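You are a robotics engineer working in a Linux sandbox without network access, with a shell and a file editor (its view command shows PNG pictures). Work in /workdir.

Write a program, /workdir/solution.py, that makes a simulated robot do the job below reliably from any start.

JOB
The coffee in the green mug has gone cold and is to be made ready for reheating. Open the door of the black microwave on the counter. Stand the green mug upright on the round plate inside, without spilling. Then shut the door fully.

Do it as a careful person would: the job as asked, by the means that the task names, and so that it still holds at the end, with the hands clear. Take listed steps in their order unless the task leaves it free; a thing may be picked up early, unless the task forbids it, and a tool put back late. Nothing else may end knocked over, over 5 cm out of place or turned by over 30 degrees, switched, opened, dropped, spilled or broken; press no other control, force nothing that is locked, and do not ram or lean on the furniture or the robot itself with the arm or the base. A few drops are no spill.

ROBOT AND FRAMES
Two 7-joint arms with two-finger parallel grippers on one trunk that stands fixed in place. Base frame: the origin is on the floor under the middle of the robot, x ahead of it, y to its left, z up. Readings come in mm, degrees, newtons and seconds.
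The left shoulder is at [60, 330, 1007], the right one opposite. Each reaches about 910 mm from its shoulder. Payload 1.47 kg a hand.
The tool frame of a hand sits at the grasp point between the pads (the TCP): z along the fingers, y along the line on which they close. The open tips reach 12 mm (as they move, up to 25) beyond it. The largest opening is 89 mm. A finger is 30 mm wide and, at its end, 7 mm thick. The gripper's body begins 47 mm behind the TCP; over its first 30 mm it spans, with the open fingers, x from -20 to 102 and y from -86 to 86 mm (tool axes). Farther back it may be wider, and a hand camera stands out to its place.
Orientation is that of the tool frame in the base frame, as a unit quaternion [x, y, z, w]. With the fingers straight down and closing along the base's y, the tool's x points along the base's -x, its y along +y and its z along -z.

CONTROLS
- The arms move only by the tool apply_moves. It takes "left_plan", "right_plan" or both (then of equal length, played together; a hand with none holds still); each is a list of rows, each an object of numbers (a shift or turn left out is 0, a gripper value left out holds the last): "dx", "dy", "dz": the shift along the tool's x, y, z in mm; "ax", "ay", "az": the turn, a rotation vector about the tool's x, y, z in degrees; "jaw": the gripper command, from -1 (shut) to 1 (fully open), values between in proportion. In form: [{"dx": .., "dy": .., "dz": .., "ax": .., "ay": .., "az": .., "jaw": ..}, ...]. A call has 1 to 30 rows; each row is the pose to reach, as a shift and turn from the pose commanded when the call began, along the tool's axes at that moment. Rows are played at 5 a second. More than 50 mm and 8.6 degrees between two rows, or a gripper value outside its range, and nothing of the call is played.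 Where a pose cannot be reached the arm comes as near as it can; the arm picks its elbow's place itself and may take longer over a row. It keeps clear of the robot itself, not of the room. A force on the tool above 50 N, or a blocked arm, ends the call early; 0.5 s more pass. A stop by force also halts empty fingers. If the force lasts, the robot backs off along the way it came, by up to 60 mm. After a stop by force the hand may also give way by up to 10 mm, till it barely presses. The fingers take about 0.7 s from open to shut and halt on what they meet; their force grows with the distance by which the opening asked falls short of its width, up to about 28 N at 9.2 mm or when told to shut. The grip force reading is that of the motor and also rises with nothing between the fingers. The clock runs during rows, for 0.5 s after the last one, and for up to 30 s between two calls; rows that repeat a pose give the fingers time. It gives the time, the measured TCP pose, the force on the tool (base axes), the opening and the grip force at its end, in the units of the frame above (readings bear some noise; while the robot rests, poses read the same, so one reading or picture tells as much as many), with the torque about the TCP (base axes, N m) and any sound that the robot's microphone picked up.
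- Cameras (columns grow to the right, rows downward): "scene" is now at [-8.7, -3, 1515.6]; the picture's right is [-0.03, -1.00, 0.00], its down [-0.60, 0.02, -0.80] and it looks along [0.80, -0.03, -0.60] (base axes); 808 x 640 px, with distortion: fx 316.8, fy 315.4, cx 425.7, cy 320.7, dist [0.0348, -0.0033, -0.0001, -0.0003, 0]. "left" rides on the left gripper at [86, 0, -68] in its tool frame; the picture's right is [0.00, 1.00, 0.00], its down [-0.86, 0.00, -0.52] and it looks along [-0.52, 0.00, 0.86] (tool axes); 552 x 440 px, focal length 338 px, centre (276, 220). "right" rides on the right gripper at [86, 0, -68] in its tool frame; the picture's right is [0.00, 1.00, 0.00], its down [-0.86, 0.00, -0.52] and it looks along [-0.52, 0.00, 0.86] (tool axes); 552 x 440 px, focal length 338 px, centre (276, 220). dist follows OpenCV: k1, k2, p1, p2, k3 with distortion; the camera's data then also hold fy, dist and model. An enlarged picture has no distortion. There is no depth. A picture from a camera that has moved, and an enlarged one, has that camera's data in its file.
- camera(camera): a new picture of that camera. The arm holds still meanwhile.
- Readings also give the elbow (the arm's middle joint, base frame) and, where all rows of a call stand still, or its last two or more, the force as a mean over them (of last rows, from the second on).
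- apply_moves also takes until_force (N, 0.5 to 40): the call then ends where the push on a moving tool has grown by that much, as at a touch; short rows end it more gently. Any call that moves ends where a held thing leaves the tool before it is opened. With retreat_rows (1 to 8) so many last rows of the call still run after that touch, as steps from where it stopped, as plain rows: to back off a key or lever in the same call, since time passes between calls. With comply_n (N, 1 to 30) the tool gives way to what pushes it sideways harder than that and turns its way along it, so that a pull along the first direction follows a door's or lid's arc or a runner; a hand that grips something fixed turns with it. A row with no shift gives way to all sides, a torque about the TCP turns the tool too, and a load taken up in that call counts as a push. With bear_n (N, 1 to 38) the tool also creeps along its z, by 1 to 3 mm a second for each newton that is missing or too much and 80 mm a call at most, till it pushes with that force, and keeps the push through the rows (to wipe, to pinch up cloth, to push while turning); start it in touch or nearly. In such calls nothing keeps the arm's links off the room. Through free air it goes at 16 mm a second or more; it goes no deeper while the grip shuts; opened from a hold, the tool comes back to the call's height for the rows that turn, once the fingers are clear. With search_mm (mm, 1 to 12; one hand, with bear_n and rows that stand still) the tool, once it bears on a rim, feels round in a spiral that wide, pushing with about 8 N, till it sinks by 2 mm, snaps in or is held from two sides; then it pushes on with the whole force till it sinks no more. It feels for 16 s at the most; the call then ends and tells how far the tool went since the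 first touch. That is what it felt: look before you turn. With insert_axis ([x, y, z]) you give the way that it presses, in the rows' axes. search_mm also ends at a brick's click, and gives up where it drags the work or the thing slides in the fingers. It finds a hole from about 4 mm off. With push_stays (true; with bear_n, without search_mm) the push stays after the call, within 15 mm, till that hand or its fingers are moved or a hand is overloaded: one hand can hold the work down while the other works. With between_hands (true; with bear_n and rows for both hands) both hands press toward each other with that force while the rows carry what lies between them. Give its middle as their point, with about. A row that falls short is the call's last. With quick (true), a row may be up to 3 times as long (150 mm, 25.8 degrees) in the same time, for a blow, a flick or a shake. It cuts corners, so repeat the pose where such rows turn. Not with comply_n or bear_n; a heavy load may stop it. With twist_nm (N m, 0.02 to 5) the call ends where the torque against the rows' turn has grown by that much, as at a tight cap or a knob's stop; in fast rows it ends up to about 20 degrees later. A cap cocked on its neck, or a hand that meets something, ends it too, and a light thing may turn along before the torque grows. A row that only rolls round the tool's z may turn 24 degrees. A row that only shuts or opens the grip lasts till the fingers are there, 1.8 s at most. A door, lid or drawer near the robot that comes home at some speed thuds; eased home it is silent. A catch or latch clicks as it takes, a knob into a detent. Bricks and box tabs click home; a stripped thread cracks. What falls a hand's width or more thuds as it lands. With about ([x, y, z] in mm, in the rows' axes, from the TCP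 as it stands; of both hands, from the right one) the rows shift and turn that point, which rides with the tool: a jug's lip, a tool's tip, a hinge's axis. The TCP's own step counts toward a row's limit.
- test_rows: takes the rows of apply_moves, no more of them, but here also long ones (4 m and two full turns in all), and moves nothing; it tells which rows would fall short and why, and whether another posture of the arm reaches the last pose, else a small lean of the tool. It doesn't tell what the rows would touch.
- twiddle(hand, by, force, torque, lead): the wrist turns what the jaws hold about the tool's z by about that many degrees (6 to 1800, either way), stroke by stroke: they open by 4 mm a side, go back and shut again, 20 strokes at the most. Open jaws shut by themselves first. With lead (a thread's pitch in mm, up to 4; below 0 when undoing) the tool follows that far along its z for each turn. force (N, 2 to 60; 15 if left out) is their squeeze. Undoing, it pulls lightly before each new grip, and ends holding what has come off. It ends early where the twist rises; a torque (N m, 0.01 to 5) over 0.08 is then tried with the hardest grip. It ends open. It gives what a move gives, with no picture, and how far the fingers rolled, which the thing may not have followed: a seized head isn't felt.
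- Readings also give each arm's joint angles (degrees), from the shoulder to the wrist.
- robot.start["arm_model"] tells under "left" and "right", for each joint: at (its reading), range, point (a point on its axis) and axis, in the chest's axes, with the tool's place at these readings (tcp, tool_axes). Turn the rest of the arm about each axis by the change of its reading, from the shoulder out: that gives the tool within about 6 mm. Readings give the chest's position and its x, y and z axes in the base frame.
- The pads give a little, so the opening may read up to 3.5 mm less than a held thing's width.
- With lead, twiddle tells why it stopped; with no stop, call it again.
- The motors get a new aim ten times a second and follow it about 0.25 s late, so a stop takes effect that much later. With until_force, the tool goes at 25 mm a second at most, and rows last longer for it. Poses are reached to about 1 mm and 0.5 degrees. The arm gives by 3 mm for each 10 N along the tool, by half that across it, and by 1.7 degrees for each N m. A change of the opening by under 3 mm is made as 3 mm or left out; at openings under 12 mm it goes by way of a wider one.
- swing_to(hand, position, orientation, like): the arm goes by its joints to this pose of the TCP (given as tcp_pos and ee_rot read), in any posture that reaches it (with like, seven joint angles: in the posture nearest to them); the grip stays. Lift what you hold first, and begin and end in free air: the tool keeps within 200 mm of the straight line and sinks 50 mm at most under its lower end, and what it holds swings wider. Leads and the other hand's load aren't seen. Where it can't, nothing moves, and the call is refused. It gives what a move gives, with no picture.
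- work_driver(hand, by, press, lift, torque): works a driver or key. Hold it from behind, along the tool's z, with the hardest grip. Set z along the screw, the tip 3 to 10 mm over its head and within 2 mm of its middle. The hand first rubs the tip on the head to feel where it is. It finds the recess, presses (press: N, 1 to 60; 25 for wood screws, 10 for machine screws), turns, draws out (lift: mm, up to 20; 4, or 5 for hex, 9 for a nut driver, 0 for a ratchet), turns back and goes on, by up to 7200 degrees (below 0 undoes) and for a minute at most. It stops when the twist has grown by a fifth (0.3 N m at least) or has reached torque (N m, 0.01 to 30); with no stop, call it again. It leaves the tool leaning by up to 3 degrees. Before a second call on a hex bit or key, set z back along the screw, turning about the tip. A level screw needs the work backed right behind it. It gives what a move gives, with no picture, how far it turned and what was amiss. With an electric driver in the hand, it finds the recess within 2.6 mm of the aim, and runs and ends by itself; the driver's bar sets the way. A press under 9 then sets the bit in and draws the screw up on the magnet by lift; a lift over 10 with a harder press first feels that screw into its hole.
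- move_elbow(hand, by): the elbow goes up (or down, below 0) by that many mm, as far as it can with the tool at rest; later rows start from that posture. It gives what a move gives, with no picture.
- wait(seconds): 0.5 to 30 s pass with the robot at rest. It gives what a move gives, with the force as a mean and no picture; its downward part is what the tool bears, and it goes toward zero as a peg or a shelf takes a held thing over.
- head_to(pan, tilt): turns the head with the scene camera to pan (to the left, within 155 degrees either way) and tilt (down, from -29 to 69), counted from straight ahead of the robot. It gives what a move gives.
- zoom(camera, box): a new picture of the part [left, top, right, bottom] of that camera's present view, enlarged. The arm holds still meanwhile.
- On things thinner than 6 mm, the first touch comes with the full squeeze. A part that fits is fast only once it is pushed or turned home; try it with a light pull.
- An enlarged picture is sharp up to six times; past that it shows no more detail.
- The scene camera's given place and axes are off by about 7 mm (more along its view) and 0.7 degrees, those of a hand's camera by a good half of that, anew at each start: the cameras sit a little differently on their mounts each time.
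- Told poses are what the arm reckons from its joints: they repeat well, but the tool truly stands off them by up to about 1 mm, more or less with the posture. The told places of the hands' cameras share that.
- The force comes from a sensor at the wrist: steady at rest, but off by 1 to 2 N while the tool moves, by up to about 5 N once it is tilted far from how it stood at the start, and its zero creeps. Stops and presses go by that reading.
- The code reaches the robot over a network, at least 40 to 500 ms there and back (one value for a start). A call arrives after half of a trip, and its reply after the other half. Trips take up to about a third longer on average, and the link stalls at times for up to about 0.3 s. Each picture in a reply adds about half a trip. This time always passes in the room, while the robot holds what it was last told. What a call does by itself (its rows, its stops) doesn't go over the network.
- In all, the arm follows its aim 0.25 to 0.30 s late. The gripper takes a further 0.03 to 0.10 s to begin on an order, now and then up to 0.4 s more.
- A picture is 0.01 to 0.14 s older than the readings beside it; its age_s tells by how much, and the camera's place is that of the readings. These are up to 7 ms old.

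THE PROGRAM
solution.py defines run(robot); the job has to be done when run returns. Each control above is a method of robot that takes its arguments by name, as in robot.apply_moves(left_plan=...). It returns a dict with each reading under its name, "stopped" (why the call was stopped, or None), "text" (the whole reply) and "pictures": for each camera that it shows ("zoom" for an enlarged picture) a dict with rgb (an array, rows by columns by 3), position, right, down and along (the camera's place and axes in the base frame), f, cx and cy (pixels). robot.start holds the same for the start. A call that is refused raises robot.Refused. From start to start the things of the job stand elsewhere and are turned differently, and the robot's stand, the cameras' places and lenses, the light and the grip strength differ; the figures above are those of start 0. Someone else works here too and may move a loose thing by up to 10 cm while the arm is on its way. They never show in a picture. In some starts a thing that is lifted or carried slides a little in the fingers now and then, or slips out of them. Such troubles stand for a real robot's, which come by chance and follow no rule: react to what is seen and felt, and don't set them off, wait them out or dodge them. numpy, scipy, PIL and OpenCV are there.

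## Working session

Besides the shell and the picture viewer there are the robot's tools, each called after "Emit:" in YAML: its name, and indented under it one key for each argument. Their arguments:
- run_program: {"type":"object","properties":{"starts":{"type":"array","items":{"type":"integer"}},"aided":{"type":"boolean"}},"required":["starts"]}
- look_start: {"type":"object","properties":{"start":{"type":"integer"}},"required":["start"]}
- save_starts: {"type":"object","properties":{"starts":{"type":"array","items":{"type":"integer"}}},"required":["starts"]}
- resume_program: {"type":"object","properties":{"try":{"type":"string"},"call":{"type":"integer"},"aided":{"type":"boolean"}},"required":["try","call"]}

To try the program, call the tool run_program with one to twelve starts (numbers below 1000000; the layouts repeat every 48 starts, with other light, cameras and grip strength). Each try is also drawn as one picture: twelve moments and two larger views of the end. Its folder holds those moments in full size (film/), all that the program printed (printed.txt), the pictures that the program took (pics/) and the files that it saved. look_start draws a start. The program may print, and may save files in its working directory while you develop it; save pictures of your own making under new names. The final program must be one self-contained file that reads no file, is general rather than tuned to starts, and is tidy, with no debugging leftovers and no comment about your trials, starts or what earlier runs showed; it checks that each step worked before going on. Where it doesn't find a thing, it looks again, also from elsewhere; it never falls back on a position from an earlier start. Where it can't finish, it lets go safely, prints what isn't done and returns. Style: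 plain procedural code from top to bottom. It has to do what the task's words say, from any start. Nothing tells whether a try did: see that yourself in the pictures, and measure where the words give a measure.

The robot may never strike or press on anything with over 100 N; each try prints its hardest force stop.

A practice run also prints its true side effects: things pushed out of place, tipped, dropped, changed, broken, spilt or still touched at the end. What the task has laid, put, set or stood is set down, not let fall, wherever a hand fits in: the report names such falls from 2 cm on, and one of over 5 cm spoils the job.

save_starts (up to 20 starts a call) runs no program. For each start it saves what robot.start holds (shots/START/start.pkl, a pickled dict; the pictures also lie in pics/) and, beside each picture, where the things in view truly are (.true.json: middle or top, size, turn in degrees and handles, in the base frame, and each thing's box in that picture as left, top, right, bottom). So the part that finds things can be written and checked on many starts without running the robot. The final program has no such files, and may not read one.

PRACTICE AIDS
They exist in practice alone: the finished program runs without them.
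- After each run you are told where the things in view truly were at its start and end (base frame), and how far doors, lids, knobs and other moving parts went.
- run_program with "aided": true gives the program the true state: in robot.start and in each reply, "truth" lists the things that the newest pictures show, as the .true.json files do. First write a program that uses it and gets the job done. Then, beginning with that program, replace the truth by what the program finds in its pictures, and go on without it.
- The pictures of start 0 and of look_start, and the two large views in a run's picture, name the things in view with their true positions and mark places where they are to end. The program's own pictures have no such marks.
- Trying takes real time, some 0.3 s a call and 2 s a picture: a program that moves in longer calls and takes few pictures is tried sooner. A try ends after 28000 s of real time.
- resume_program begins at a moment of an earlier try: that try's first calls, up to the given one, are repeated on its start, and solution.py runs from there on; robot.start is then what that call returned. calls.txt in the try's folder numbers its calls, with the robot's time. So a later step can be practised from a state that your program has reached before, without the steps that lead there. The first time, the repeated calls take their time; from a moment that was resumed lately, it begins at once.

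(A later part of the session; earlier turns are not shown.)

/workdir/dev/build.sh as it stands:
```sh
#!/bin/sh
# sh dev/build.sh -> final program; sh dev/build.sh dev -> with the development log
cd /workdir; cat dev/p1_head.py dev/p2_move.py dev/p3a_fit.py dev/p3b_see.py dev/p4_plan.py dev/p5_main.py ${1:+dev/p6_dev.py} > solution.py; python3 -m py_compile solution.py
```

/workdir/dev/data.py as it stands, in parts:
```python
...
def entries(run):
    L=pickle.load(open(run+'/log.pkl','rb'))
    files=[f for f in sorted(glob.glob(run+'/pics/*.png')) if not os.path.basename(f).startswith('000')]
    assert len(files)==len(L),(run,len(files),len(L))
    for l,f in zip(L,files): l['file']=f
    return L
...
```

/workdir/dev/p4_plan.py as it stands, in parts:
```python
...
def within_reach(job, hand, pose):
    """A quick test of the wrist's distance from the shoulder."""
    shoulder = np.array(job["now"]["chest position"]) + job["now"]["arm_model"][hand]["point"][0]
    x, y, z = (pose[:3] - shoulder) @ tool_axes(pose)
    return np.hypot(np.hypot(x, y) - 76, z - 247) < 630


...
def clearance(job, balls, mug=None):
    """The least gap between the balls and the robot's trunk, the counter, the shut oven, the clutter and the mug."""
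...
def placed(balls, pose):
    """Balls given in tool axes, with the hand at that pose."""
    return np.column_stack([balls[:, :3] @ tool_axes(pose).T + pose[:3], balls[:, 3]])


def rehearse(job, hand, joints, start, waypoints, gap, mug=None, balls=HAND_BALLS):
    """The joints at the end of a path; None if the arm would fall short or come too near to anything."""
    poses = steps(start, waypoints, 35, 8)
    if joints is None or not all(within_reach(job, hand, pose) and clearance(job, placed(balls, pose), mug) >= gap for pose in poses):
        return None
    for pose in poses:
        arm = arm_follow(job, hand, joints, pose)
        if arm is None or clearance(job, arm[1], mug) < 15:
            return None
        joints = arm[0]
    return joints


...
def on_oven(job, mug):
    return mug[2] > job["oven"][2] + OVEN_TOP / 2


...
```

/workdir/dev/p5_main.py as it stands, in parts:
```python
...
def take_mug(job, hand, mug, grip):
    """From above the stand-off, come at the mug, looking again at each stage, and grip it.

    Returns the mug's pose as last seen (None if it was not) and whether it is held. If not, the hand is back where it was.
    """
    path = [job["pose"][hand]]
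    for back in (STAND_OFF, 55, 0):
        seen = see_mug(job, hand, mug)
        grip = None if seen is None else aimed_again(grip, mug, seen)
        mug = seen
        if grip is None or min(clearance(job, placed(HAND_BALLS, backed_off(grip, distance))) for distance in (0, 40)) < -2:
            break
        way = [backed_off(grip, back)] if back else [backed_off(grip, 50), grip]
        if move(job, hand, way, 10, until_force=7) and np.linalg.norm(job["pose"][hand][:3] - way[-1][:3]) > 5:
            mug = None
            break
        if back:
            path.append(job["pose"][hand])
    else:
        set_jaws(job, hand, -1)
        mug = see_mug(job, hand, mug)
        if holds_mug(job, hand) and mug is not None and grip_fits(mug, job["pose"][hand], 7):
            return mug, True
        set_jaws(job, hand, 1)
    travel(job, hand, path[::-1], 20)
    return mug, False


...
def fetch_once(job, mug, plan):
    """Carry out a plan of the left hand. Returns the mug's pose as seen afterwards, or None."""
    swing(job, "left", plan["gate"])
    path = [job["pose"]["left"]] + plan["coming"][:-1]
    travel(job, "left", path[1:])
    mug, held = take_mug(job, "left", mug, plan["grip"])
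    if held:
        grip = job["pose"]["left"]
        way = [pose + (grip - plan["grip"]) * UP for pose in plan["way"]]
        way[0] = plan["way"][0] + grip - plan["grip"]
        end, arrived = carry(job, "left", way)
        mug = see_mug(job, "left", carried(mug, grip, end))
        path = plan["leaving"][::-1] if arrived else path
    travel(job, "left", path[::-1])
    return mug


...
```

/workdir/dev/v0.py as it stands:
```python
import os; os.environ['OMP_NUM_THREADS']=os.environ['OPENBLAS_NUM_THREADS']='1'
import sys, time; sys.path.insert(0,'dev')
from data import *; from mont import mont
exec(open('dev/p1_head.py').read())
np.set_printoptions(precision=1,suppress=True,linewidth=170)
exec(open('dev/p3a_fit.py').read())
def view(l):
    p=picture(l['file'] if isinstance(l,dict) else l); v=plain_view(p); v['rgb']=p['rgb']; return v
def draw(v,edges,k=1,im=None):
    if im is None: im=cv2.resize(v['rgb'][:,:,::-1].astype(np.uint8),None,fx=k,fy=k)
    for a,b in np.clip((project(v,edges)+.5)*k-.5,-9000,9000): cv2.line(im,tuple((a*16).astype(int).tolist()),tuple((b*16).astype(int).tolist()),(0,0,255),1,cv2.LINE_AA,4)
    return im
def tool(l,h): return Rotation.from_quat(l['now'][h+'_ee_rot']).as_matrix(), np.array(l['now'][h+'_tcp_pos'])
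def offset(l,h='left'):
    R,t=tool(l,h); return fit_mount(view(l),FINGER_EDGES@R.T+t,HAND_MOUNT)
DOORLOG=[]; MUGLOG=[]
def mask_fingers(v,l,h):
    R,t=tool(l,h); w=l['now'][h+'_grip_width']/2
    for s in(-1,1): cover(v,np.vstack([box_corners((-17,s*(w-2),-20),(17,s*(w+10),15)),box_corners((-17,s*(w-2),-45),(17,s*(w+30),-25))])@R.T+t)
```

Emit:
run_program:
  starts: [1027,1035]
  aided: true

```text
start 1027: the program ran to its end; ended at 384 s after 217 calls; force stops 0; side effects: none; picture: runs/028_start1027/film.png
truly, at the start (base frame, mm): microwave door middle [598.0, -44.0, 1041.0], turned to 0.0 degrees (shut 0.0, open 100.0); mug middle [723.0, 254.0, 947.0], turned 101.0 degrees; microwave plate top [763.0, -52.0, 952.0], turned -90.0 degrees; microwave power dial middle [570.0, -273.0, 1094.0], turned to 180.0 degrees (shut 0.0, open 180.0); microwave timer dial middle [570.0, -273.0, 997.0], turned to 0.0 degrees (shut 0.0, open 300.0)
truly, at the end (base frame, mm): microwave door middle [598.0, -44.0, 1041.0], turned to -0.0 degrees (shut 0.0, open 100.0); mug middle [762.0, -34.0, 999.0], turned 99.0 degrees; microwave power dial middle [570.0, -273.0, 1094.0], turned to 180.0 degrees (shut 0.0, open 180.0); microwave timer dial middle [570.0, -273.0, 997.0], turned to 0.0 degrees (shut 0.0, open 300.0)
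truly, parts that move: microwave door turns from 0 (shut) to 100 (open) degrees: 0 at the start, 0 to 86.7 on the way, -0 at the end; microwave power dial turns from 0 (shut) to 180 (open) degrees: 180 at the start, 180 to 180 on the way, 180 at the end; microwave timer dial turns from 0 (shut) to 300 (open) degrees: 0 at the start, 0 to 0 on the way, 0 at the end; microwave turntable turns from 0 (shut) to 90 (open) degrees: 0 at the start, 0 to 0 on the way, -0 at the end; coffee machine switch turns from -7 (shut) to 7 (open) degrees: -7 at the start, -7 to -7 on the way, -7 at the end
fault {'top': (0, -20, 40)}
oven [586.8, 129.2, 900.0, 0.2]
shift plan True
shifted [682, 41, 1170, 112] [670, 55, 1170, 137]
not taken right 158.5 [682, 41, 1170, 112] [671, 56, 1170, 137]
Done: the mug stands on the plate and the door is shut.

start 1035: the program ran to its end; ended at 277 s after 201 calls; force stops 0; side effects: none; picture: runs/028_start1035/film.png
truly, at the start (base frame, mm): microwave door middle [548.0, -94.0, 1041.0], turned to 0.0 degrees (shut 0.0, open 100.0); mug middle [638.0, 618.0, 947.0], turned 81.0 degrees; microwave power dial middle [520.0, -324.0, 1094.0], turned to 180.0 degrees (shut 0.0, open 180.0); microwave timer dial middle [520.0, -324.0, 997.0], turned to 0.0 degrees (shut 0.0, open 300.0)
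truly, at the end (base frame, mm): microwave door middle [548.0, -94.0, 1041.0], turned to -0.0 degrees (shut 0.0, open 100.0); mug middle [626.0, -85.0, 1217.0], turned 73.0 degrees; microwave plate top [713.0, -103.0, 952.0], turned -90.0 degrees; microwave power dial middle [520.0, -324.0, 1094.0], turned to 180.0 degrees (shut 0.0, open 180.0); microwave timer dial middle [520.0, -324.0, 997.0], turned to 0.0 degrees (shut 0.0, open 300.0); coffee machine lid middle [938.0, 500.0, 1206.0], turned to -0.0 degrees (shut 0.0, open 100.0); coffee machine switch middle [815.0, 442.0, 918.0], turned to -7.0 degrees (shut -7.0, open 7.0); coffee jug middle [872.0, 500.0, 1006.0], turned 180.0 degrees
truly, parts that move: microwave door turns from 0 (shut) to 100 (open) degrees: 0 at the start, 0 to 85.9 on the way, -0 at the end; microwave power dial turns from 0 (shut) to 180 (open) degrees: 180 at the start, 180 to 180 on the way, 180 at the end; microwave timer dial turns from 0 (shut) to 300 (open) degrees: 0 at the start, 0 to 0 on the way, 0 at the end; coffee machine lid turns from 0 (shut) to 100 (open) degrees: -0 at the start, -0 to -0 on the way, -0 at the end; coffee machine switch turns from -7 (shut) to 7 (open) degrees: -7 at the start, -7 to -7 on the way, -7 at the end; kettle switch turns from 0 (shut) to 14 (open) degrees: 0 at the start, 0 to 0 on the way, 0 at the end; microwave turntable turns from 0 (shut) to 90 (open) degrees: 0 at the start, 0 to 0 on the way, 0 at the end
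fault {'top': (-10, -90, -40)}
oven [533.9, 77.5, 900.0, 0.2]
shift plan True
shifted [629, -12, 1171, 115] [620, -104, 1171, 72]
not taken right 166.1 [629, -12, 1171, 115] [621, -98, 1170, 73]
no mug in view 26 left
not taken left 221.5 [620, -101, 1170, 70] None
no mug in view 29 left
not taken left 227.3 [620, -101, 1170, 70] None
no mug in view 32 left
not taken left 233.5 [620, -101, 1170, 70] None
no mug in view 35 left
not taken left 239.6 [620, -101, 1170, 70] None
no mug in view 38 left
not taken left 245.6 [620, -101, 1170, 70] None
no mug in view 41 left
not taken left 251.5 [620, -101, 1170, 70] None
no mug in view 44 left
not taken left 257.5 [620, -101, 1170, 70] None
no mug in view 47 left
not taken left 263.6 [620, -101, 1170, 70] None
no mug in view 50 left
not taken left 269.8 [620, -101, 1170, 70] None
no mug in view 53 left
not taken left 275.8 [620, -101, 1170, 70] None
Not done: standing the mug on the plate and shutting the door; the mug could not be fetched.
```

```bash
cd /workdir; sh dev/build.sh; for d in runs/028_*; do echo "$d: $(grep -E '^(door|home|take)' $d/trace.txt | tr '\n' ';' | cut -c1-900)"; grep -o "'err', .*" $d/trace.txt | tr -d '\n' | sed "s/'err', //g"; echo; done
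```

```text
runs/028_start1027: take left 56.3 [726, 238, 949, 3, 8] True 77.5 F [-1, -1, -1];take left 99.1 [680, 40, 1220, 15, 8] True 77.5 F [0, 0, -1];door 19 0.0 0.0 1.1;door 20 86.0 86.0 1.1;take right 158.5 [680, 40, 1220, 15, 3] False 88.7 F [0, 1, 0];door 22 86.0 86.1 1.1;home True 0.7 [-19, 1, -3];door 23 0.0 0.0 1.1;take left 229.1 [674, 55, 1220, 42, 8] True 77.5 F [0, 1, -1];door 31 0.0 0.0 1.1;door 32 86.0 86.0 1.1;take right 301.1 [681, 39, 1220, 15, 3] True 77.2 F [1, 1, 1];door 38 86.0 86.0 1.1;home True 0.3 [-20, 0, -3];door 39 0.0 0.1 1.1;
[6.4, 2.5, -0.7, -1.9])[1.1, 2.4, -1.1, -0.9])[3.4, 2.6, -2.2, -0.8])[4.0, 2.3, -1.6, -0.8])[2.9, 2.4, -1.4, -0.3])[0.8, 1.3, 0.1, -1.2])[0.7, 2.0, 0.3, -0.8])[1.0, 2.7, 0.2, -0.3])[0.8, 1.9, 0.4, -0.8])[1.2, 1.9, 0.2, -0.1])[-0.1, 1.1, 0.5, -0.3])[-0.2, 1.7, 0.2, -1.3])[0.4, 2.4, 0.1, -1.1])[5.7, 2.7, 0.3, 1.1])[-0.4, 2.0, -0.1, -1.0])[0.1, 1.9, 0.1, -1.3])[0.4, 1.9, 0.0, -0.4])[0.3, 0.7, 0.4, -0.6])[0.8, 1.1, 0.4, -0.9])[1.4, 2.3, 0.3, -0.9])[0.7, 2.3, 0.4, -1.4])[1.1, 2.2, 0.1, -0.2])[-0.1, 2.4, 0.2, 0.8])[4.7, 2.2, -1.6, 0.9])
runs/028_start1035: take left 57.5 [636, 600, 949, -17, 8] True 77.6 F [-2, -3, 0];take left 104.5 [627, -13, 1221, 18, 8] True 77.6 F [-1, -3, 1];door 19 0.0 0.0 0.1;door 20 86.0 86.9 0.1;take right 166.1 [627, -13, 1221, 18, 3] False 88.8 F [0, 0, 0];door 22 86.0 86.8 0.1;home True 0.6 [-19, -1, -4];door 23 0.0 0.1 0.1;take left 221.5 [618, -100, 1220, -27, 8] False 88.8 F [-1, -2, 0];take left 227.3 [618, -100, 1220, -27, 8] False 88.8 F [-1, -3, 0];take left 233.5 [618, -100, 1220, -27, 8] False 88.8 F [-1, -2, 0];take left 239.6 [618, -100, 1220, -27, 8] False 88.8 F [-1, -3, 0];take left 245.6 [618, -100, 1220, -27, 8] False 88.8 F [-1, -3, 0];take left 251.5 [618, -100, 1220, -27, 8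] False 88.8 F [-1, -2, 0];take left 257.5 [618, -100, 1220, -27, 8] False 88.8 F [-1, -3, 0];take left 263.6 [618, -100, 1220, -27, 8] False 88.8 F [-1, -2, 0];take left 269.8 [618, -100, 1220, -27, 8] False 88.8 F [-1, -
[-2.9, -4.6, -0.6, 0.2])[3.4, 0.1, -1.1, -1.0])[3.7, -0.4, -2.2, -0.6])[4.1, -0.3, -1.1, -0.7])[3.3, 0.2, -0.9, 0.0])[0.1, 0.7, 0.4, -1.8])[1.6, 1.0, 1.1, -0.8])[1.6, 0.4, 1.0, -0.5])[0.9, 0.3, 1.2, -1.0])[1.0, 0.5, 0.7, -0.4])[-1.1, -0.3, 1.1, -1.2])[-0.3, -0.4, 0.6, -1.4])[0.7, 5.0, 0.4, 0.1])[-0.4, 2.3, -0.3, -3.0])[-0.4, 2.3, -0.3, -3.1])[-0.4, 2.3, -0.3, -3.1])[-0.4, 2.3, -0.3, -3.1])[-0.4, 2.3, -0.3, -3.1])[-0.4, 2.3, -0.3, -3.0])[-0.4, 2.3, -0.3, -3.1])[-0.4, 2.3, -0.3, -3.0])[-0.4, 2.3, -0.3, -3.0])[-0.4, 2.3, -0.3, -3.1])
```

```bash
cd /workdir; cat > dev/t11.py <<'E'
exec(open('dev/v0.py').read())
L=entries('runs/028_start1035')
for k in (24,25,26): print(k,L[k]['camera'],L[k]['pose']['left'],L[k].get('guess'),L[k]['file'])
cv2.imwrite('dev/m1.png',np.hstack([cv2.resize(cv2.imread(L[k]['file']),(552,440)) for k in (24,26)]))
E
python3 dev/t11.py
```

```text
24 scene [ 408.5  526.8 1276.9   15.4   50.2] None runs/028_start1035/pics/149_scene.png
25 scene [ 408.5  526.8 1276.9   15.4   50.2] [ 607.8  -91.7 1170.   170.6] runs/028_start1035/pics/150_zoom.png
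26 left [ 517.4  431.9 1277.8  -10.     8.3] [ 620.1 -100.8 1169.7   70. ] runs/028_start1035/pics/153_left.png
```

View /workdir/dev/m1.png

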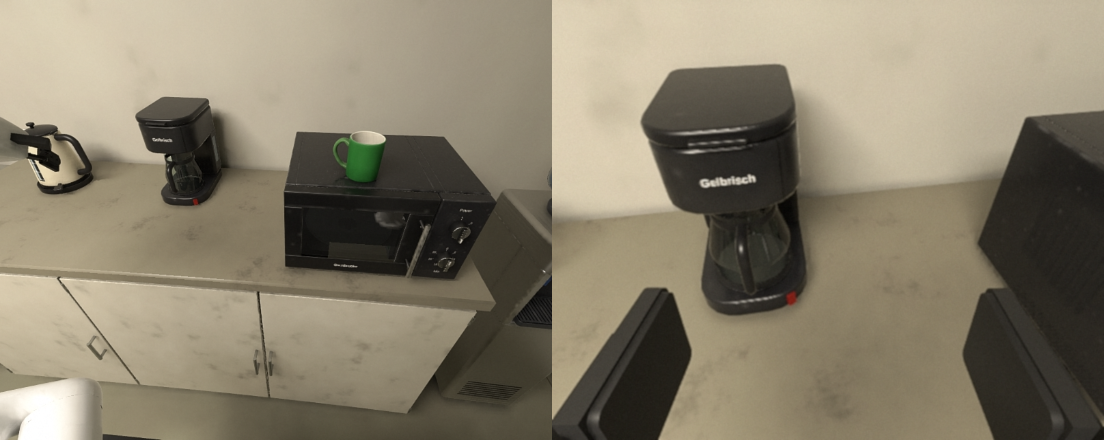

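```bash
cd /workdir; python3 - <<'E'
def sub(f,a,b):
    f='dev/'+f; s=open(f).read(); assert s.count(a)==1,(f,a,s.count(a)); open(f,'w').write(s.replace(a,b))
sub('p4_plan.py','''    if joints is None or not all(within_reach(job, hand, pose) and clearance(job, placed(balls, pose), mug) >= gap for pose in poses):
        return None
''','''    if joints is None or not all(within_reach(job, hand, pose) for pose in poses):
        return None
    if any(clearance(job, placed(balls, pose), mug) < gap for pose in poses):
        return None
''')
sub('p5_main.py','''    path = [job["pose"]["left"]] + plan["coming"][:-1]
''','''    # Over the counter the hand stops short of the stand-off, so as to see the mug before it goes down.
    path = [job["pose"]["left"]] + (plan["coming"] if on_oven(job, mug) else plan["coming"][:-1])
''')
sub('p5_main.py','"""From above the stand-off, come at the mug,','"""From near the stand-off, come at the mug,')
E
sh dev/build.sh dev; cat dev/p7_faults.py >> solution.py
```

```text
(no output)
```

Emit:
run_program:
  starts: [1035]
  aided: true

```text
start 1035: the program ran to its end; ended at 375 s after 216 calls; force stops 0; side effects: none; picture: runs/029_start1035/film.png
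truly, at the start (base frame, mm): microwave door middle [548.0, -94.0, 1041.0], turned to 0.0 degrees (shut 0.0, open 100.0); mug middle [638.0, 618.0, 947.0], turned 81.0 degrees; microwave power dial middle [520.0, -324.0, 1094.0], turned to 180.0 degrees (shut 0.0, open 180.0); microwave timer dial middle [520.0, -324.0, 997.0], turned to 0.0 degrees (shut 0.0, open 300.0)
truly, at the end (base frame, mm): microwave door middle [548.0, -94.0, 1041.0], turned to -0.0 degrees (shut 0.0, open 100.0); mug middle [710.0, -87.0, 999.0], turned 98.0 degrees; microwave plate top [713.0, -103.0, 952.0], turned -91.0 degrees; microwave power dial middle [520.0, -324.0, 1094.0], turned to 180.0 degrees (shut 0.0, open 180.0); microwave timer dial middle [520.0, -324.0, 997.0], turned to 0.0 degrees (shut 0.0, open 300.0); coffee machine lid middle [938.0, 500.0, 1206.0], turned to -0.0 degrees (shut 0.0, open 100.0); coffee machine switch middle [815.0, 442.0, 918.0], turned to -7.0 degrees (shut -7.0, open 7.0); coffee jug middle [872.0, 500.0, 1006.0], turned 180.0 degrees
truly, parts that move: microwave door turns from 0 (shut) to 100 (open) degrees: 0 at the start, 0 to 85.9 on the way, -0 at the end; microwave power dial turns from 0 (shut) to 180 (open) degrees: 180 at the start, 180 to 180 on the way, 180 at the end; microwave timer dial turns from 0 (shut) to 300 (open) degrees: 0 at the start, 0 to 0 on the way, 0 at the end; coffee machine lid turns from 0 (shut) to 100 (open) degrees: -0 at the start, -0 to -0 on the way, -0 at the end; coffee machine switch turns from -7 (shut) to 7 (open) degrees: -7 at the start, -7 to -7 on the way, -7 at the end; kettle switch turns from 0 (shut) to 14 (open) degrees: 0 at the start, 0 to 0 on the way, 0 at the end; microwave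 turntable turns from 0 (shut) to 90 (open) degrees: 0 at the start, -0.5 to 0 on the way, -0.5 at the end
fault {'top': (-10, -90, -40)}
oven [533.8, 76.7, 900.0, 0.1]
shift plan True
shifted [629, -13, 1171, 112] [619, -99, 1171, 71]
not taken right 157.6 [629, -13, 1171, 112] [619, -95, 1170, 72]
Done: the mug stands on the plate and the door is shut.
```

```bash
cd /workdir; sh dev/build.sh; rm -rf dev/good; mkdir dev/good; cp dev/p*.py dev/good/; grep -c -E "pickle|_wrap|FAULT|open\(" solution.py; md5sum solution.py
```

```text
0
e86ad3730bca7f33119c5a3aa43541bf  solution.py
```

Emit:
run_program:
  starts: [2016,2017,2018,2019,2020,2022,2024,2025,2027,2028,2029,2030]

```text
start 2016: the program ran to its end; ended at 266 s after 141 calls; force stops 0; side effects: none; picture: runs/030_start2016/film.png
truly, at the start (base frame, mm): microwave door middle [648.0, -194.0, 1041.0], turned to 0.0 degrees (shut 0.0, open 100.0); mug middle [809.0, 298.0, 947.0], turned -2.0 degrees; microwave power dial middle [620.0, -424.0, 1094.0], turned to 180.0 degrees (shut 0.0, open 180.0); microwave timer dial middle [620.0, -424.0, 997.0], turned to 0.0 degrees (shut 0.0, open 300.0)
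truly, at the end (base frame, mm): microwave door middle [648.0, -194.0, 1041.0], turned to -0.0 degrees (shut 0.0, open 100.0); mug middle [810.0, -184.0, 999.0], turned 97.0 degrees; microwave power dial middle [620.0, -424.0, 1094.0], turned to 180.0 degrees (shut 0.0, open 180.0); microwave timer dial middle [620.0, -424.0, 997.0], turned to 0.0 degrees (shut 0.0, open 300.0)
truly, parts that move: microwave door turns from 0 (shut) to 100 (open) degrees: 0 at the start, 0 to 85.9 on the way, -0 at the end; microwave power dial turns from 0 (shut) to 180 (open) degrees: 180 at the start, 180 to 180 on the way, 180 at the end; microwave timer dial turns from 0 (shut) to 300 (open) degrees: 0 at the start, 0 to 0 on the way, 0 at the end; coffee machine lid turns from 0 (shut) to 100 (open) degrees: -0 at the start, -0 to -0 on the way, -0 at the end; coffee machine switch turns from -7 (shut) to 7 (open) degrees: -7 at the start, -7 to -7 on the way, -7 at the end; microwave turntable turns from 0 (shut) to 90 (open) degrees: 0 at the start, 0 to 0 on the way, -0 at the end
Done: the mug stands on the plate and the door is shut.

start 2017: the program ran to its end; ended at 249 s after 123 calls; force stops 0; side effects: none; picture: runs/030_start2017/film.png
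truly, at the start (base frame, mm): microwave door middle [698.0, -144.0, 1041.0], turned to 0.0 degrees (shut 0.0, open 100.0); mug middle [772.0, 402.0, 947.0], turned 105.0 degrees; microwave power dial middle [670.0, -373.0, 1094.0], turned to 180.0 degrees (shut 0.0, open 180.0)
truly, at the end (base frame, mm): microwave door middle [698.0, -144.0, 1041.0], turned to -0.0 degrees (shut 0.0, open 100.0); mug middle [861.0, -134.0, 999.0], turned 98.0 degrees; microwave power dial middle [670.0, -373.0, 1094.0], turned to 180.0 degrees (shut 0.0, open 180.0); microwave timer dial middle [670.0, -373.0, 997.0], turned to 0.0 degrees (shut 0.0, open 300.0)
truly, parts that move: microwave door turns from 0 (shut) to 100 (open) degrees: 0 at the start, 0 to 86.8 on the way, -0 at the end; microwave power dial turns from 0 (shut) to 180 (open) degrees: 180 at the start, 180 to 180 on the way, 180 at the end; microwave timer dial turns from 0 (shut) to 300 (open) degrees: 0 at the start, 0 to 0 on the way, 0 at the end; coffee machine lid turns from 0 (shut) to 100 (open) degrees: -0 at the start, -0 to -0 on the way, -0 at the end; coffee machine switch turns from -7 (shut) to 7 (open) degrees: -7 at the start, -7 to -7 on the way, -7 at the end; microwave turntable turns from 0 (shut) to 90 (open) degrees: 0 at the start, 0 to 0.4 on the way, 0.4 at the end
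Done: the mug stands on the plate and the door is shut.

start 2018: the program ran to its end; ended at 268 s after 142 calls; force stops 0; side effects: none; picture: runs/030_start2018/film.png
truly, at the start (base frame, mm): microwave door middle [548.0, -144.0, 1041.0], turned to 0.0 degrees (shut 0.0, open 100.0); mug middle [671.0, 155.0, 947.0], turned -30.0 degrees; microwave timer dial middle [520.0, -373.0, 997.0], turned to 0.0 degrees (shut 0.0, open 300.0); microwave turntable middle [713.0, -152.0, 948.0], turned to 0.0 degrees (shut 0.0, open 90.0)
truly, at the end (base frame, mm): microwave door middle [548.0, -144.0, 1041.0], turned to -0.0 degrees (shut 0.0, open 100.0); mug middle [710.0, -171.0, 999.0], turned -97.0 degrees; microwave power dial middle [520.0, -373.0, 1094.0], turned to 180.0 degrees (shut 0.0, open 180.0); microwave timer dial middle [520.0, -373.0, 997.0], turned to 0.0 degrees (shut 0.0, open 300.0); coffee machine lid middle [938.0, 451.0, 1206.0], turned to -0.0 degrees (shut 0.0, open 100.0); coffee jug middle [872.0, 450.0, 1006.0], turned 180.0 degrees; coffee machine switch middle [815.0, 392.0, 918.0], turned to -7.0 degrees (shut -7.0, open 7.0)
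truly, parts that move: microwave door turns from 0 (shut) to 100 (open) degrees: 0 at the start, 0 to 86 on the way, -0 at the end; microwave timer dial turns from 0 (shut) to 300 (open) degrees: 0 at the start, 0 to 0 on the way, 0 at the end; microwave turntable turns from 0 (shut) to 90 (open) degrees: 0 at the start, 0 to 0.1 on the way, 0 at the end; microwave power dial turns from 0 (shut) to 180 (open) degrees: 180 at the start, 180 to 180 on the way, 180 at the end; coffee machine switch turns from -7 (shut) to 7 (open) degrees: -7 at the start, -7 to -7 on the way, -7 at the end; coffee machine lid turns from 0 (shut) to 100 (open) degrees: -0 at the start, -0 to -0 on the way, -0 at the end
Done: the mug stands on the plate and the door is shut.

start 2019: the program ran to its end; ended at 254 s after 143 calls; force stops 0; side effects: none; picture: runs/030_start2019/film.png
truly, at the start (base frame, mm): microwave door middle [598.0, -94.0, 1041.0], turned to 0.0 degrees (shut 0.0, open 100.0); mug middle [650.0, 310.0, 947.0], turned 12.0 degrees; microwave timer dial middle [570.0, -324.0, 997.0], turned to 0.0 degrees (shut 0.0, open 300.0)
truly, at the end (base frame, mm): microwave door middle [598.0, -94.0, 1041.0], turned to 0.0 degrees (shut 0.0, open 100.0); mug middle [757.0, -83.0, 999.0], turned 103.0 degrees; microwave power dial middle [570.0, -324.0, 1094.0], turned to 180.0 degrees (shut 0.0, open 180.0); microwave timer dial middle [570.0, -324.0, 997.0], turned to 0.0 degrees (shut 0.0, open 300.0)
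truly, parts that move: microwave door turns from 0 (shut) to 100 (open) degrees: 0 at the start, 0 to 86 on the way, 0 at the end; microwave timer dial turns from 0 (shut) to 300 (open) degrees: 0 at the start, 0 to 0 on the way, 0 at the end; microwave power dial turns from 0 (shut) to 180 (open) degrees: 180 at the start, 180 to 180 on the way, 180 at the end; coffee machine switch turns from -7 (shut) to 7 (open) degrees: -7 at the start, -7 to -7 on the way, -7 at the end; microwave turntable turns from 0 (shut) to 90 (open) degrees: 0 at the start, 0 to 0 on the way, -0 at the end; coffee machine lid turns from 0 (shut) to 100 (open) degrees: -0 at the start, -0 to -0 on the way, -0 at the end
Done: the mug stands on the plate and the door is shut.

start 2020: the program ran to its end; ended at 302 s after 141 calls; force stops 0; side effects: none; picture: runs/030_start2020/film.png
truly, at the start (base frame, mm): microwave door middle [548.0, -44.0, 1041.0], turned to 0.0 degrees (shut 0.0, open 100.0); mug middle [674.0, 430.0, 947.0], turned 1.0 degrees; microwave plate top [713.0, -53.0, 952.0], turned -90.0 degrees; microwave power dial middle [520.0, -274.0, 1094.0], turned to 180.0 degrees (shut 0.0, open 180.0); microwave timer dial middle [520.0, -274.0, 997.0], turned to 0.0 degrees (shut 0.0, open 300.0); microwave turntable middle [713.0, -53.0, 948.0], turned to 0.0 degrees (shut 0.0, open 90.0)
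truly, at the end (base frame, mm): microwave door middle [548.0, -44.0, 1041.0], turned to 0.0 degrees (shut 0.0, open 100.0); mug middle [706.0, -71.0, 999.0], turned -98.0 degrees; microwave power dial middle [520.0, -274.0, 1094.0], turned to 180.0 degrees (shut 0.0, open 180.0); microwave timer dial middle [520.0, -274.0, 997.0], turned to 0.0 degrees (shut 0.0, open 300.0); coffee machine switch middle [815.0, 492.0, 918.0], turned to -7.0 degrees (shut -7.0, open 7.0); coffee machine lid middle [938.0, 550.0, 1206.0], turned to -0.0 degrees (shut 0.0, open 100.0); coffee jug middle [872.0, 550.0, 1006.0], turned 180.0 degrees
truly, parts that move: microwave door turns from 0 (shut) to 100 (open) degrees: 0 at the start, 0 to 85.2 on the way, 0 at the end; microwave power dial turns from 0 (shut) to 180 (open) degrees: 180 at the start, 180 to 180 on the way, 180 at the end; microwave timer dial turns from 0 (shut) to 300 (open) degrees: 0 at the start, 0 to 0 on the way, 0 at the end; microwave turntable turns from 0 (shut) to 90 (open) degrees: 0 at the start, 0 to 0 on the way, 0 at the end; coffee machine lid turns from 0 (shut) to 100 (open) degrees: -0 at the start, -0 to -0 on the way, -0 at the end; coffee machine switch turns from -7 (shut) to 7 (open) degrees: -7 at the start, -7 to -7 on the way, -7 at the end
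Done: the mug stands on the plate and the door is shut.

start 2022: the program ran to its end; ended at 249 s after 123 calls; force stops 0; side effects: none; picture: runs/030_start2022/film.png
truly, at the start (base frame, mm): microwave door middle [548.0, -94.0, 1041.0], turned to 0.0 degrees (shut 0.0, open 100.0); mug middle [564.0, 370.0, 947.0], turned 151.0 degrees; microwave power dial middle [520.0, -323.0, 1094.0], turned to 180.0 degrees (shut 0.0, open 180.0); microwave timer dial middle [520.0, -323.0, 997.0], turned to 0.0 degrees (shut 0.0, open 300.0); microwave turntable middle [713.0, -102.0, 948.0], turned to 0.0 degrees (shut 0.0, open 90.0)
truly, at the end (base frame, mm): microwave door middle [548.0, -94.0, 1041.0], turned to 0.0 degrees (shut 0.0, open 100.0); mug middle [710.0, -81.0, 999.0], turned 97.0 degrees; microwave power dial middle [520.0, -323.0, 1094.0], turned to 180.0 degrees (shut 0.0, open 180.0); microwave timer dial middle [520.0, -323.0, 997.0], turned to 0.0 degrees (shut 0.0, open 300.0)
truly, parts that move: microwave door turns from 0 (shut) to 100 (open) degrees: 0 at the start, 0 to 86.2 on the way, 0 at the end; microwave power dial turns from 0 (shut) to 180 (open) degrees: 180 at the start, 180 to 180 on the way, 180 at the end; microwave timer dial turns from 0 (shut) to 300 (open) degrees: 0 at the start, 0 to 0 on the way, 0 at the end; microwave turntable turns from 0 (shut) to 90 (open) degrees: 0 at the start, 0 to 0.3 on the way, 0.3 at the end; coffee machine switch turns from -7 (shut) to 7 (open) degrees: -7 at the start, -7 to -7 on the way, -7 at the end; coffee machine lid turns from 0 (shut) to 100 (open) degrees: -0 at the start, -0 to -0 on the way, -0 at the end
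Done: the mug stands on the plate and the door is shut.

start 2024: the program ran to its end; ended at 215 s after 123 calls; force stops 0; side effects: none; picture: runs/030_start2024/film.png
truly, at the start (base frame, mm): microwave door middle [548.0, -44.0, 1041.0], turned to 0.0 degrees (shut 0.0, open 100.0); mug middle [532.0, 210.0, 947.0], turned -127.0 degrees; microwave power dial middle [520.0, -273.0, 1094.0], turned to 180.0 degrees (shut 0.0, open 180.0); microwave timer dial middle [520.0, -273.0, 997.0], turned to 0.0 degrees (shut 0.0, open 300.0)
truly, at the end (base frame, mm): microwave door middle [548.0, -44.0, 1041.0], turned to -0.0 degrees (shut 0.0, open 100.0); mug middle [714.0, -66.0, 999.0], turned -97.0 degrees; microwave power dial middle [520.0, -273.0, 1094.0], turned to 180.0 degrees (shut 0.0, open 180.0); microwave timer dial middle [520.0, -273.0, 997.0], turned to 0.0 degrees (shut 0.0, open 300.0); coffee machine switch middle [815.0, 492.0, 918.0], turned to -7.0 degrees (shut -7.0, open 7.0); coffee machine lid middle [938.0, 551.0, 1206.0], turned to -0.0 degrees (shut 0.0, open 100.0); coffee jug middle [872.0, 550.0, 1006.0], turned 180.0 degrees
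truly, parts that move: microwave door turns from 0 (shut) to 100 (open) degrees: 0 at the start, 0 to 87.4 on the way, -0 at the end; microwave power dial turns from 0 (shut) to 180 (open) degrees: 180 at the start, 180 to 180 on the way, 180 at the end; microwave timer dial turns from 0 (shut) to 300 (open) degrees: 0 at the start, 0 to 0 on the way, 0 at the end; coffee machine switch turns from -7 (shut) to 7 (open) degrees: -7 at the start, -7 to -7 on the way, -7 at the end; coffee machine lid turns from 0 (shut) to 100 (open) degrees: -0 at the start, -0 to -0 on the way, -0 at the end; microwave turntable turns from 0 (shut) to 90 (open) degrees: 0 at the start, 0 to 0.3 on the way, 0.3 at the end
Done: the mug stands on the plate and the door is shut.

start 2025: the program ran to its end; ended at 235 s after 122 calls; force stops 0; side effects: none; picture: runs/030_start2025/film.png
truly, at the start (base frame, mm): microwave door middle [598.0, -144.0, 1041.0], turned to 0.0 degrees (shut 0.0, open 100.0); mug middle [622.0, 219.0, 947.0], turned -136.0 degrees; microwave power dial middle [570.0, -374.0, 1094.0], turned to 180.0 degrees (shut 0.0, open 180.0); microwave timer dial middle [570.0, -374.0, 997.0], turned to 0.0 degrees (shut 0.0, open 300.0)
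truly, at the end (base frame, mm): microwave door middle [598.0, -144.0, 1041.0], turned to -0.0 degrees (shut 0.0, open 100.0); mug middle [760.0, -170.0, 999.0], turned -102.0 degrees; microwave power dial middle [570.0, -374.0, 1094.0], turned to 180.0 degrees (shut 0.0, open 180.0); microwave timer dial middle [570.0, -374.0, 997.0], turned to 0.0 degrees (shut 0.0, open 300.0)
truly, parts that move: microwave door turns from 0 (shut) to 100 (open) degrees: 0 at the start, 0 to 85.9 on the way, -0 at the end; microwave power dial turns from 0 (shut) to 180 (open) degrees: 180 at the start, 180 to 180 on the way, 180 at the end; microwave timer dial turns from 0 (shut) to 300 (open) degrees: 0 at the start, 0 to 0 on the way, 0 at the end; coffee machine switch turns from -7 (shut) to 7 (open) degrees: -7 at the start, -7 to -7 on the way, -7 at the end; microwave turntable turns from 0 (shut) to 90 (open) degrees: 0 at the start, 0 to 0 on the way, 0 at the end; coffee machine lid turns from 0 (shut) to 100 (open) degrees: -0 at the start, -0 to -0 on the way, -0 at the end
Done: the mug stands on the plate and the door is shut.

start 2027: the program ran to its end; ended at 223 s after 124 calls; force stops 0; side effects: none; picture: runs/030_start2027/film.png
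truly, at the start (base frame, mm): microwave door middle [548.0, -94.0, 1041.0], turned to 0.0 degrees (shut 0.0, open 100.0); mug middle [584.0, 314.0, 947.0], turned 122.0 degrees; microwave power dial middle [520.0, -324.0, 1094.0], turned to 180.0 degrees (shut 0.0, open 180.0); microwave timer dial middle [520.0, -324.0, 997.0], turned to 0.0 degrees (shut 0.0, open 300.0); microwave turntable middle [713.0, -103.0, 948.0], turned to 0.0 degrees (shut 0.0, open 90.0)
truly, at the end (base frame, mm): microwave door middle [548.0, -94.0, 1041.0], turned to 0.0 degrees (shut 0.0, open 100.0); mug middle [711.0, -85.0, 999.0], turned 96.0 degrees; microwave power dial middle [520.0, -324.0, 1094.0], turned to 180.0 degrees (shut 0.0, open 180.0); microwave timer dial middle [520.0, -324.0, 997.0], turned to 0.0 degrees (shut 0.0, open 300.0); coffee machine lid middle [938.0, 500.0, 1206.0], turned to -0.0 degrees (shut 0.0, open 100.0); coffee machine switch middle [815.0, 442.0, 918.0], turned to -7.0 degrees (shut -7.0, open 7.0); coffee jug middle [872.0, 500.0, 1006.0], turned 180.0 degrees
truly, parts that move: microwave door turns from 0 (shut) to 100 (open) degrees: 0 at the start, 0 to 85.9 on the way, 0 at the end; microwave power dial turns from 0 (shut) to 180 (open) degrees: 180 at the start, 180 to 180 on the way, 180 at the end; microwave timer dial turns from 0 (shut) to 300 (open) degrees: 0 at the start, 0 to 0 on the way, 0 at the end; microwave turntable turns from 0 (shut) to 90 (open) degrees: 0 at the start, -0.2 to 0.1 on the way, -0.1 at the end; coffee machine lid turns from 0 (shut) to 100 (open) degrees: -0 at the start, -0 to -0 on the way, -0 at the end; coffee machine switch turns from -7 (shut) to 7 (open) degrees: -7 at the start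, -7 to -7 on the way, -7 at the end
Done: the mug stands on the plate and the door is shut.

start 2028: the program ran to its end; ended at 231 s after 121 calls; force stops 0; side effects: none; picture: runs/030_start2028/film.png
truly, at the start (base frame, mm): microwave door middle [598.0, -144.0, 1041.0], turned to 0.0 degrees (shut 0.0, open 100.0); mug middle [676.0, 208.0, 947.0], turned 108.0 degrees; microwave power dial middle [570.0, -374.0, 1094.0], turned to 180.0 degrees (shut 0.0, open 180.0); microwave timer dial middle [570.0, -374.0, 997.0], turned to 0.0 degrees (shut 0.0, open 300.0)
truly, at the end (base frame, mm): microwave door middle [598.0, -144.0, 1041.0], turned to -0.0 degrees (shut 0.0, open 100.0); mug middle [762.0, -136.0, 999.0], turned 99.0 degrees; microwave power dial middle [570.0, -374.0, 1094.0], turned to 180.0 degrees (shut 0.0, open 180.0); microwave timer dial middle [570.0, -374.0, 997.0], turned to 0.0 degrees (shut 0.0, open 300.0)
truly, parts that move: microwave door turns from 0 (shut) to 100 (open) degrees: 0 at the start, 0 to 86.2 on the way, -0 at the end; microwave power dial turns from 0 (shut) to 180 (open) degrees: 180 at the start, 180 to 180 on the way, 180 at the end; microwave timer dial turns from 0 (shut) to 300 (open) degrees: 0 at the start, 0 to 0 on the way, 0 at the end; microwave turntable turns from 0 (shut) to 90 (open) degrees: 0 at the start, -0.1 to 0 on the way, -0.1 at the end; coffee machine switch turns from -7 (shut) to 7 (open) degrees: -7 at the start, -7 to -7 on the way, -7 at the end; coffee machine lid turns from 0 (shut) to 100 (open) degrees: -0 at the start, -0 to -0 on the way, -0 at the end
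Done: the mug stands on the plate and the door is shut.

start 2029: the program ran to its end; ended at 284 s after 143 calls; force stops 0; side effects: none; picture: runs/030_start2029/film.png
truly, at the start (base frame, mm): microwave door middle [548.0, -94.0, 1041.0], turned to 0.0 degrees (shut 0.0, open 100.0); mug middle [665.0, 290.0, 947.0], turned -157.0 degrees; microwave power dial middle [520.0, -324.0, 1094.0], turned to 180.0 degrees (shut 0.0, open 180.0); microwave timer dial middle [520.0, -324.0, 997.0], turned to 0.0 degrees (shut 0.0, open 300.0)
truly, at the end (base frame, mm): microwave door middle [548.0, -94.0, 1041.0], turned to 0.0 degrees (shut 0.0, open 100.0); mug middle [712.0, -84.0, 999.0], turned 97.0 degrees; microwave power dial middle [520.0, -324.0, 1094.0], turned to 180.0 degrees (shut 0.0, open 180.0); microwave timer dial middle [520.0, -324.0, 997.0], turned to 0.0 degrees (shut 0.0, open 300.0); coffee machine lid middle [938.0, 500.0, 1206.0], turned to -0.0 degrees (shut 0.0, open 100.0); coffee machine switch middle [815.0, 442.0, 918.0], turned to -7.0 degrees (shut -7.0, open 7.0); coffee jug middle [872.0, 500.0, 1006.0], turned 180.0 degrees
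truly, parts that move: microwave door turns from 0 (shut) to 100 (open) degrees: 0 at the start, 0 to 86 on the way, 0 at the end; microwave power dial turns from 0 (shut) to 180 (open) degrees: 180 at the start, 180 to 180 on the way, 180 at the end; microwave timer dial turns from 0 (shut) to 300 (open) degrees: 0 at the start, 0 to 0 on the way, 0 at the end; coffee machine lid turns from 0 (shut) to 100 (open) degrees: -0 at the start, -0 to -0 on the way, -0 at the end; coffee machine switch turns from -7 (shut) to 7 (open) degrees: -7 at the start, -7 to -7 on the way, -7 at the end; microwave turntable turns from 0 (shut) to 90 (open) degrees: 0 at the start, 0 to 0 on the way, 0 at the end
Done: the mug stands on the plate and the door is shut.

start 2030: the program ran to its end; ended at 269 s after 141 calls; force stops 0; side effects: none; picture: runs/030_start2030/film.png
truly, at the start (base frame, mm): microwave door middle [548.0, -144.0, 1041.0], turned to 0.0 degrees (shut 0.0, open 100.0); mug middle [659.0, 333.0, 947.0], turned 18.0 degrees; microwave power dial middle [520.0, -374.0, 1094.0], turned to 180.0 degrees (shut 0.0, open 180.0); microwave timer dial middle [520.0, -374.0, 997.0], turned to 0.0 degrees (shut 0.0, open 300.0); microwave turntable middle [713.0, -153.0, 948.0], turned to 0.0 degrees (shut 0.0, open 90.0)
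truly, at the end (base frame, mm): microwave door middle [548.0, -144.0, 1041.0], turned to -0.0 degrees (shut 0.0, open 100.0); mug middle [707.0, -135.0, 999.0], turned 99.0 degrees; microwave power dial middle [520.0, -374.0, 1094.0], turned to 180.0 degrees (shut 0.0, open 180.0); microwave timer dial middle [520.0, -374.0, 997.0], turned to 0.0 degrees (shut 0.0, open 300.0); coffee machine lid middle [938.0, 450.0, 1206.0], turned to -0.0 degrees (shut 0.0, open 100.0); coffee jug middle [872.0, 450.0, 1006.0], turned 180.0 degrees; coffee machine switch middle [815.0, 392.0, 918.0], turned to -7.0 degrees (shut -7.0, open 7.0)
truly, parts that move: microwave door turns from 0 (shut) to 100 (open) degrees: 0 at the start, 0 to 85.6 on the way, -0 at the end; microwave power dial turns from 0 (shut) to 180 (open) degrees: 180 at the start, 180 to 180 on the way, 180 at the end; microwave timer dial turns from 0 (shut) to 300 (open) degrees: 0 at the start, 0 to 0 on the way, 0 at the end; microwave turntable turns from 0 (shut) to 90 (open) degrees: 0 at the start, 0 to 0 on the way, -0 at the end; coffee machine lid turns from 0 (shut) to 100 (open) degrees: -0 at the start, -0 to -0 on the way, -0 at the end; coffee machine switch turns from -7 (shut) to 7 (open) degrees: -7 at the start, -7 to -7 on the way, -7 at the end
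Done: the mug stands on the plate and the door is shut.
```

```bash
cd /workdir; md5sum solution.py; cat > dev/ends.py <<'E'
import sys,glob,cv2,numpy as np
tiles=[]
for d in sorted(sum((glob.glob(f'runs/{r}_start*') for r in sys.argv[1:]),[])):
    f=sorted(glob.glob(d+'/pics/*_right.png'))[-3]
    im=cv2.resize(cv2.imread(f),(220,176),interpolation=cv2.INTER_AREA)
    cv2.putText(im,d.split('start')[1],(4,16),0,0.55,(0,255,255),2); tiles.append(im)
while len(tiles)%6: tiles.append(np.zeros_like(tiles[0]))
cv2.imwrite('dev/m1.png',np.vstack([np.hstack(tiles[i:i+6]) for i in range(0,len(tiles),6)]))
E
python3 dev/ends.py 030
```

```text
e86ad3730bca7f33119c5a3aa43541bf  solution.py
```

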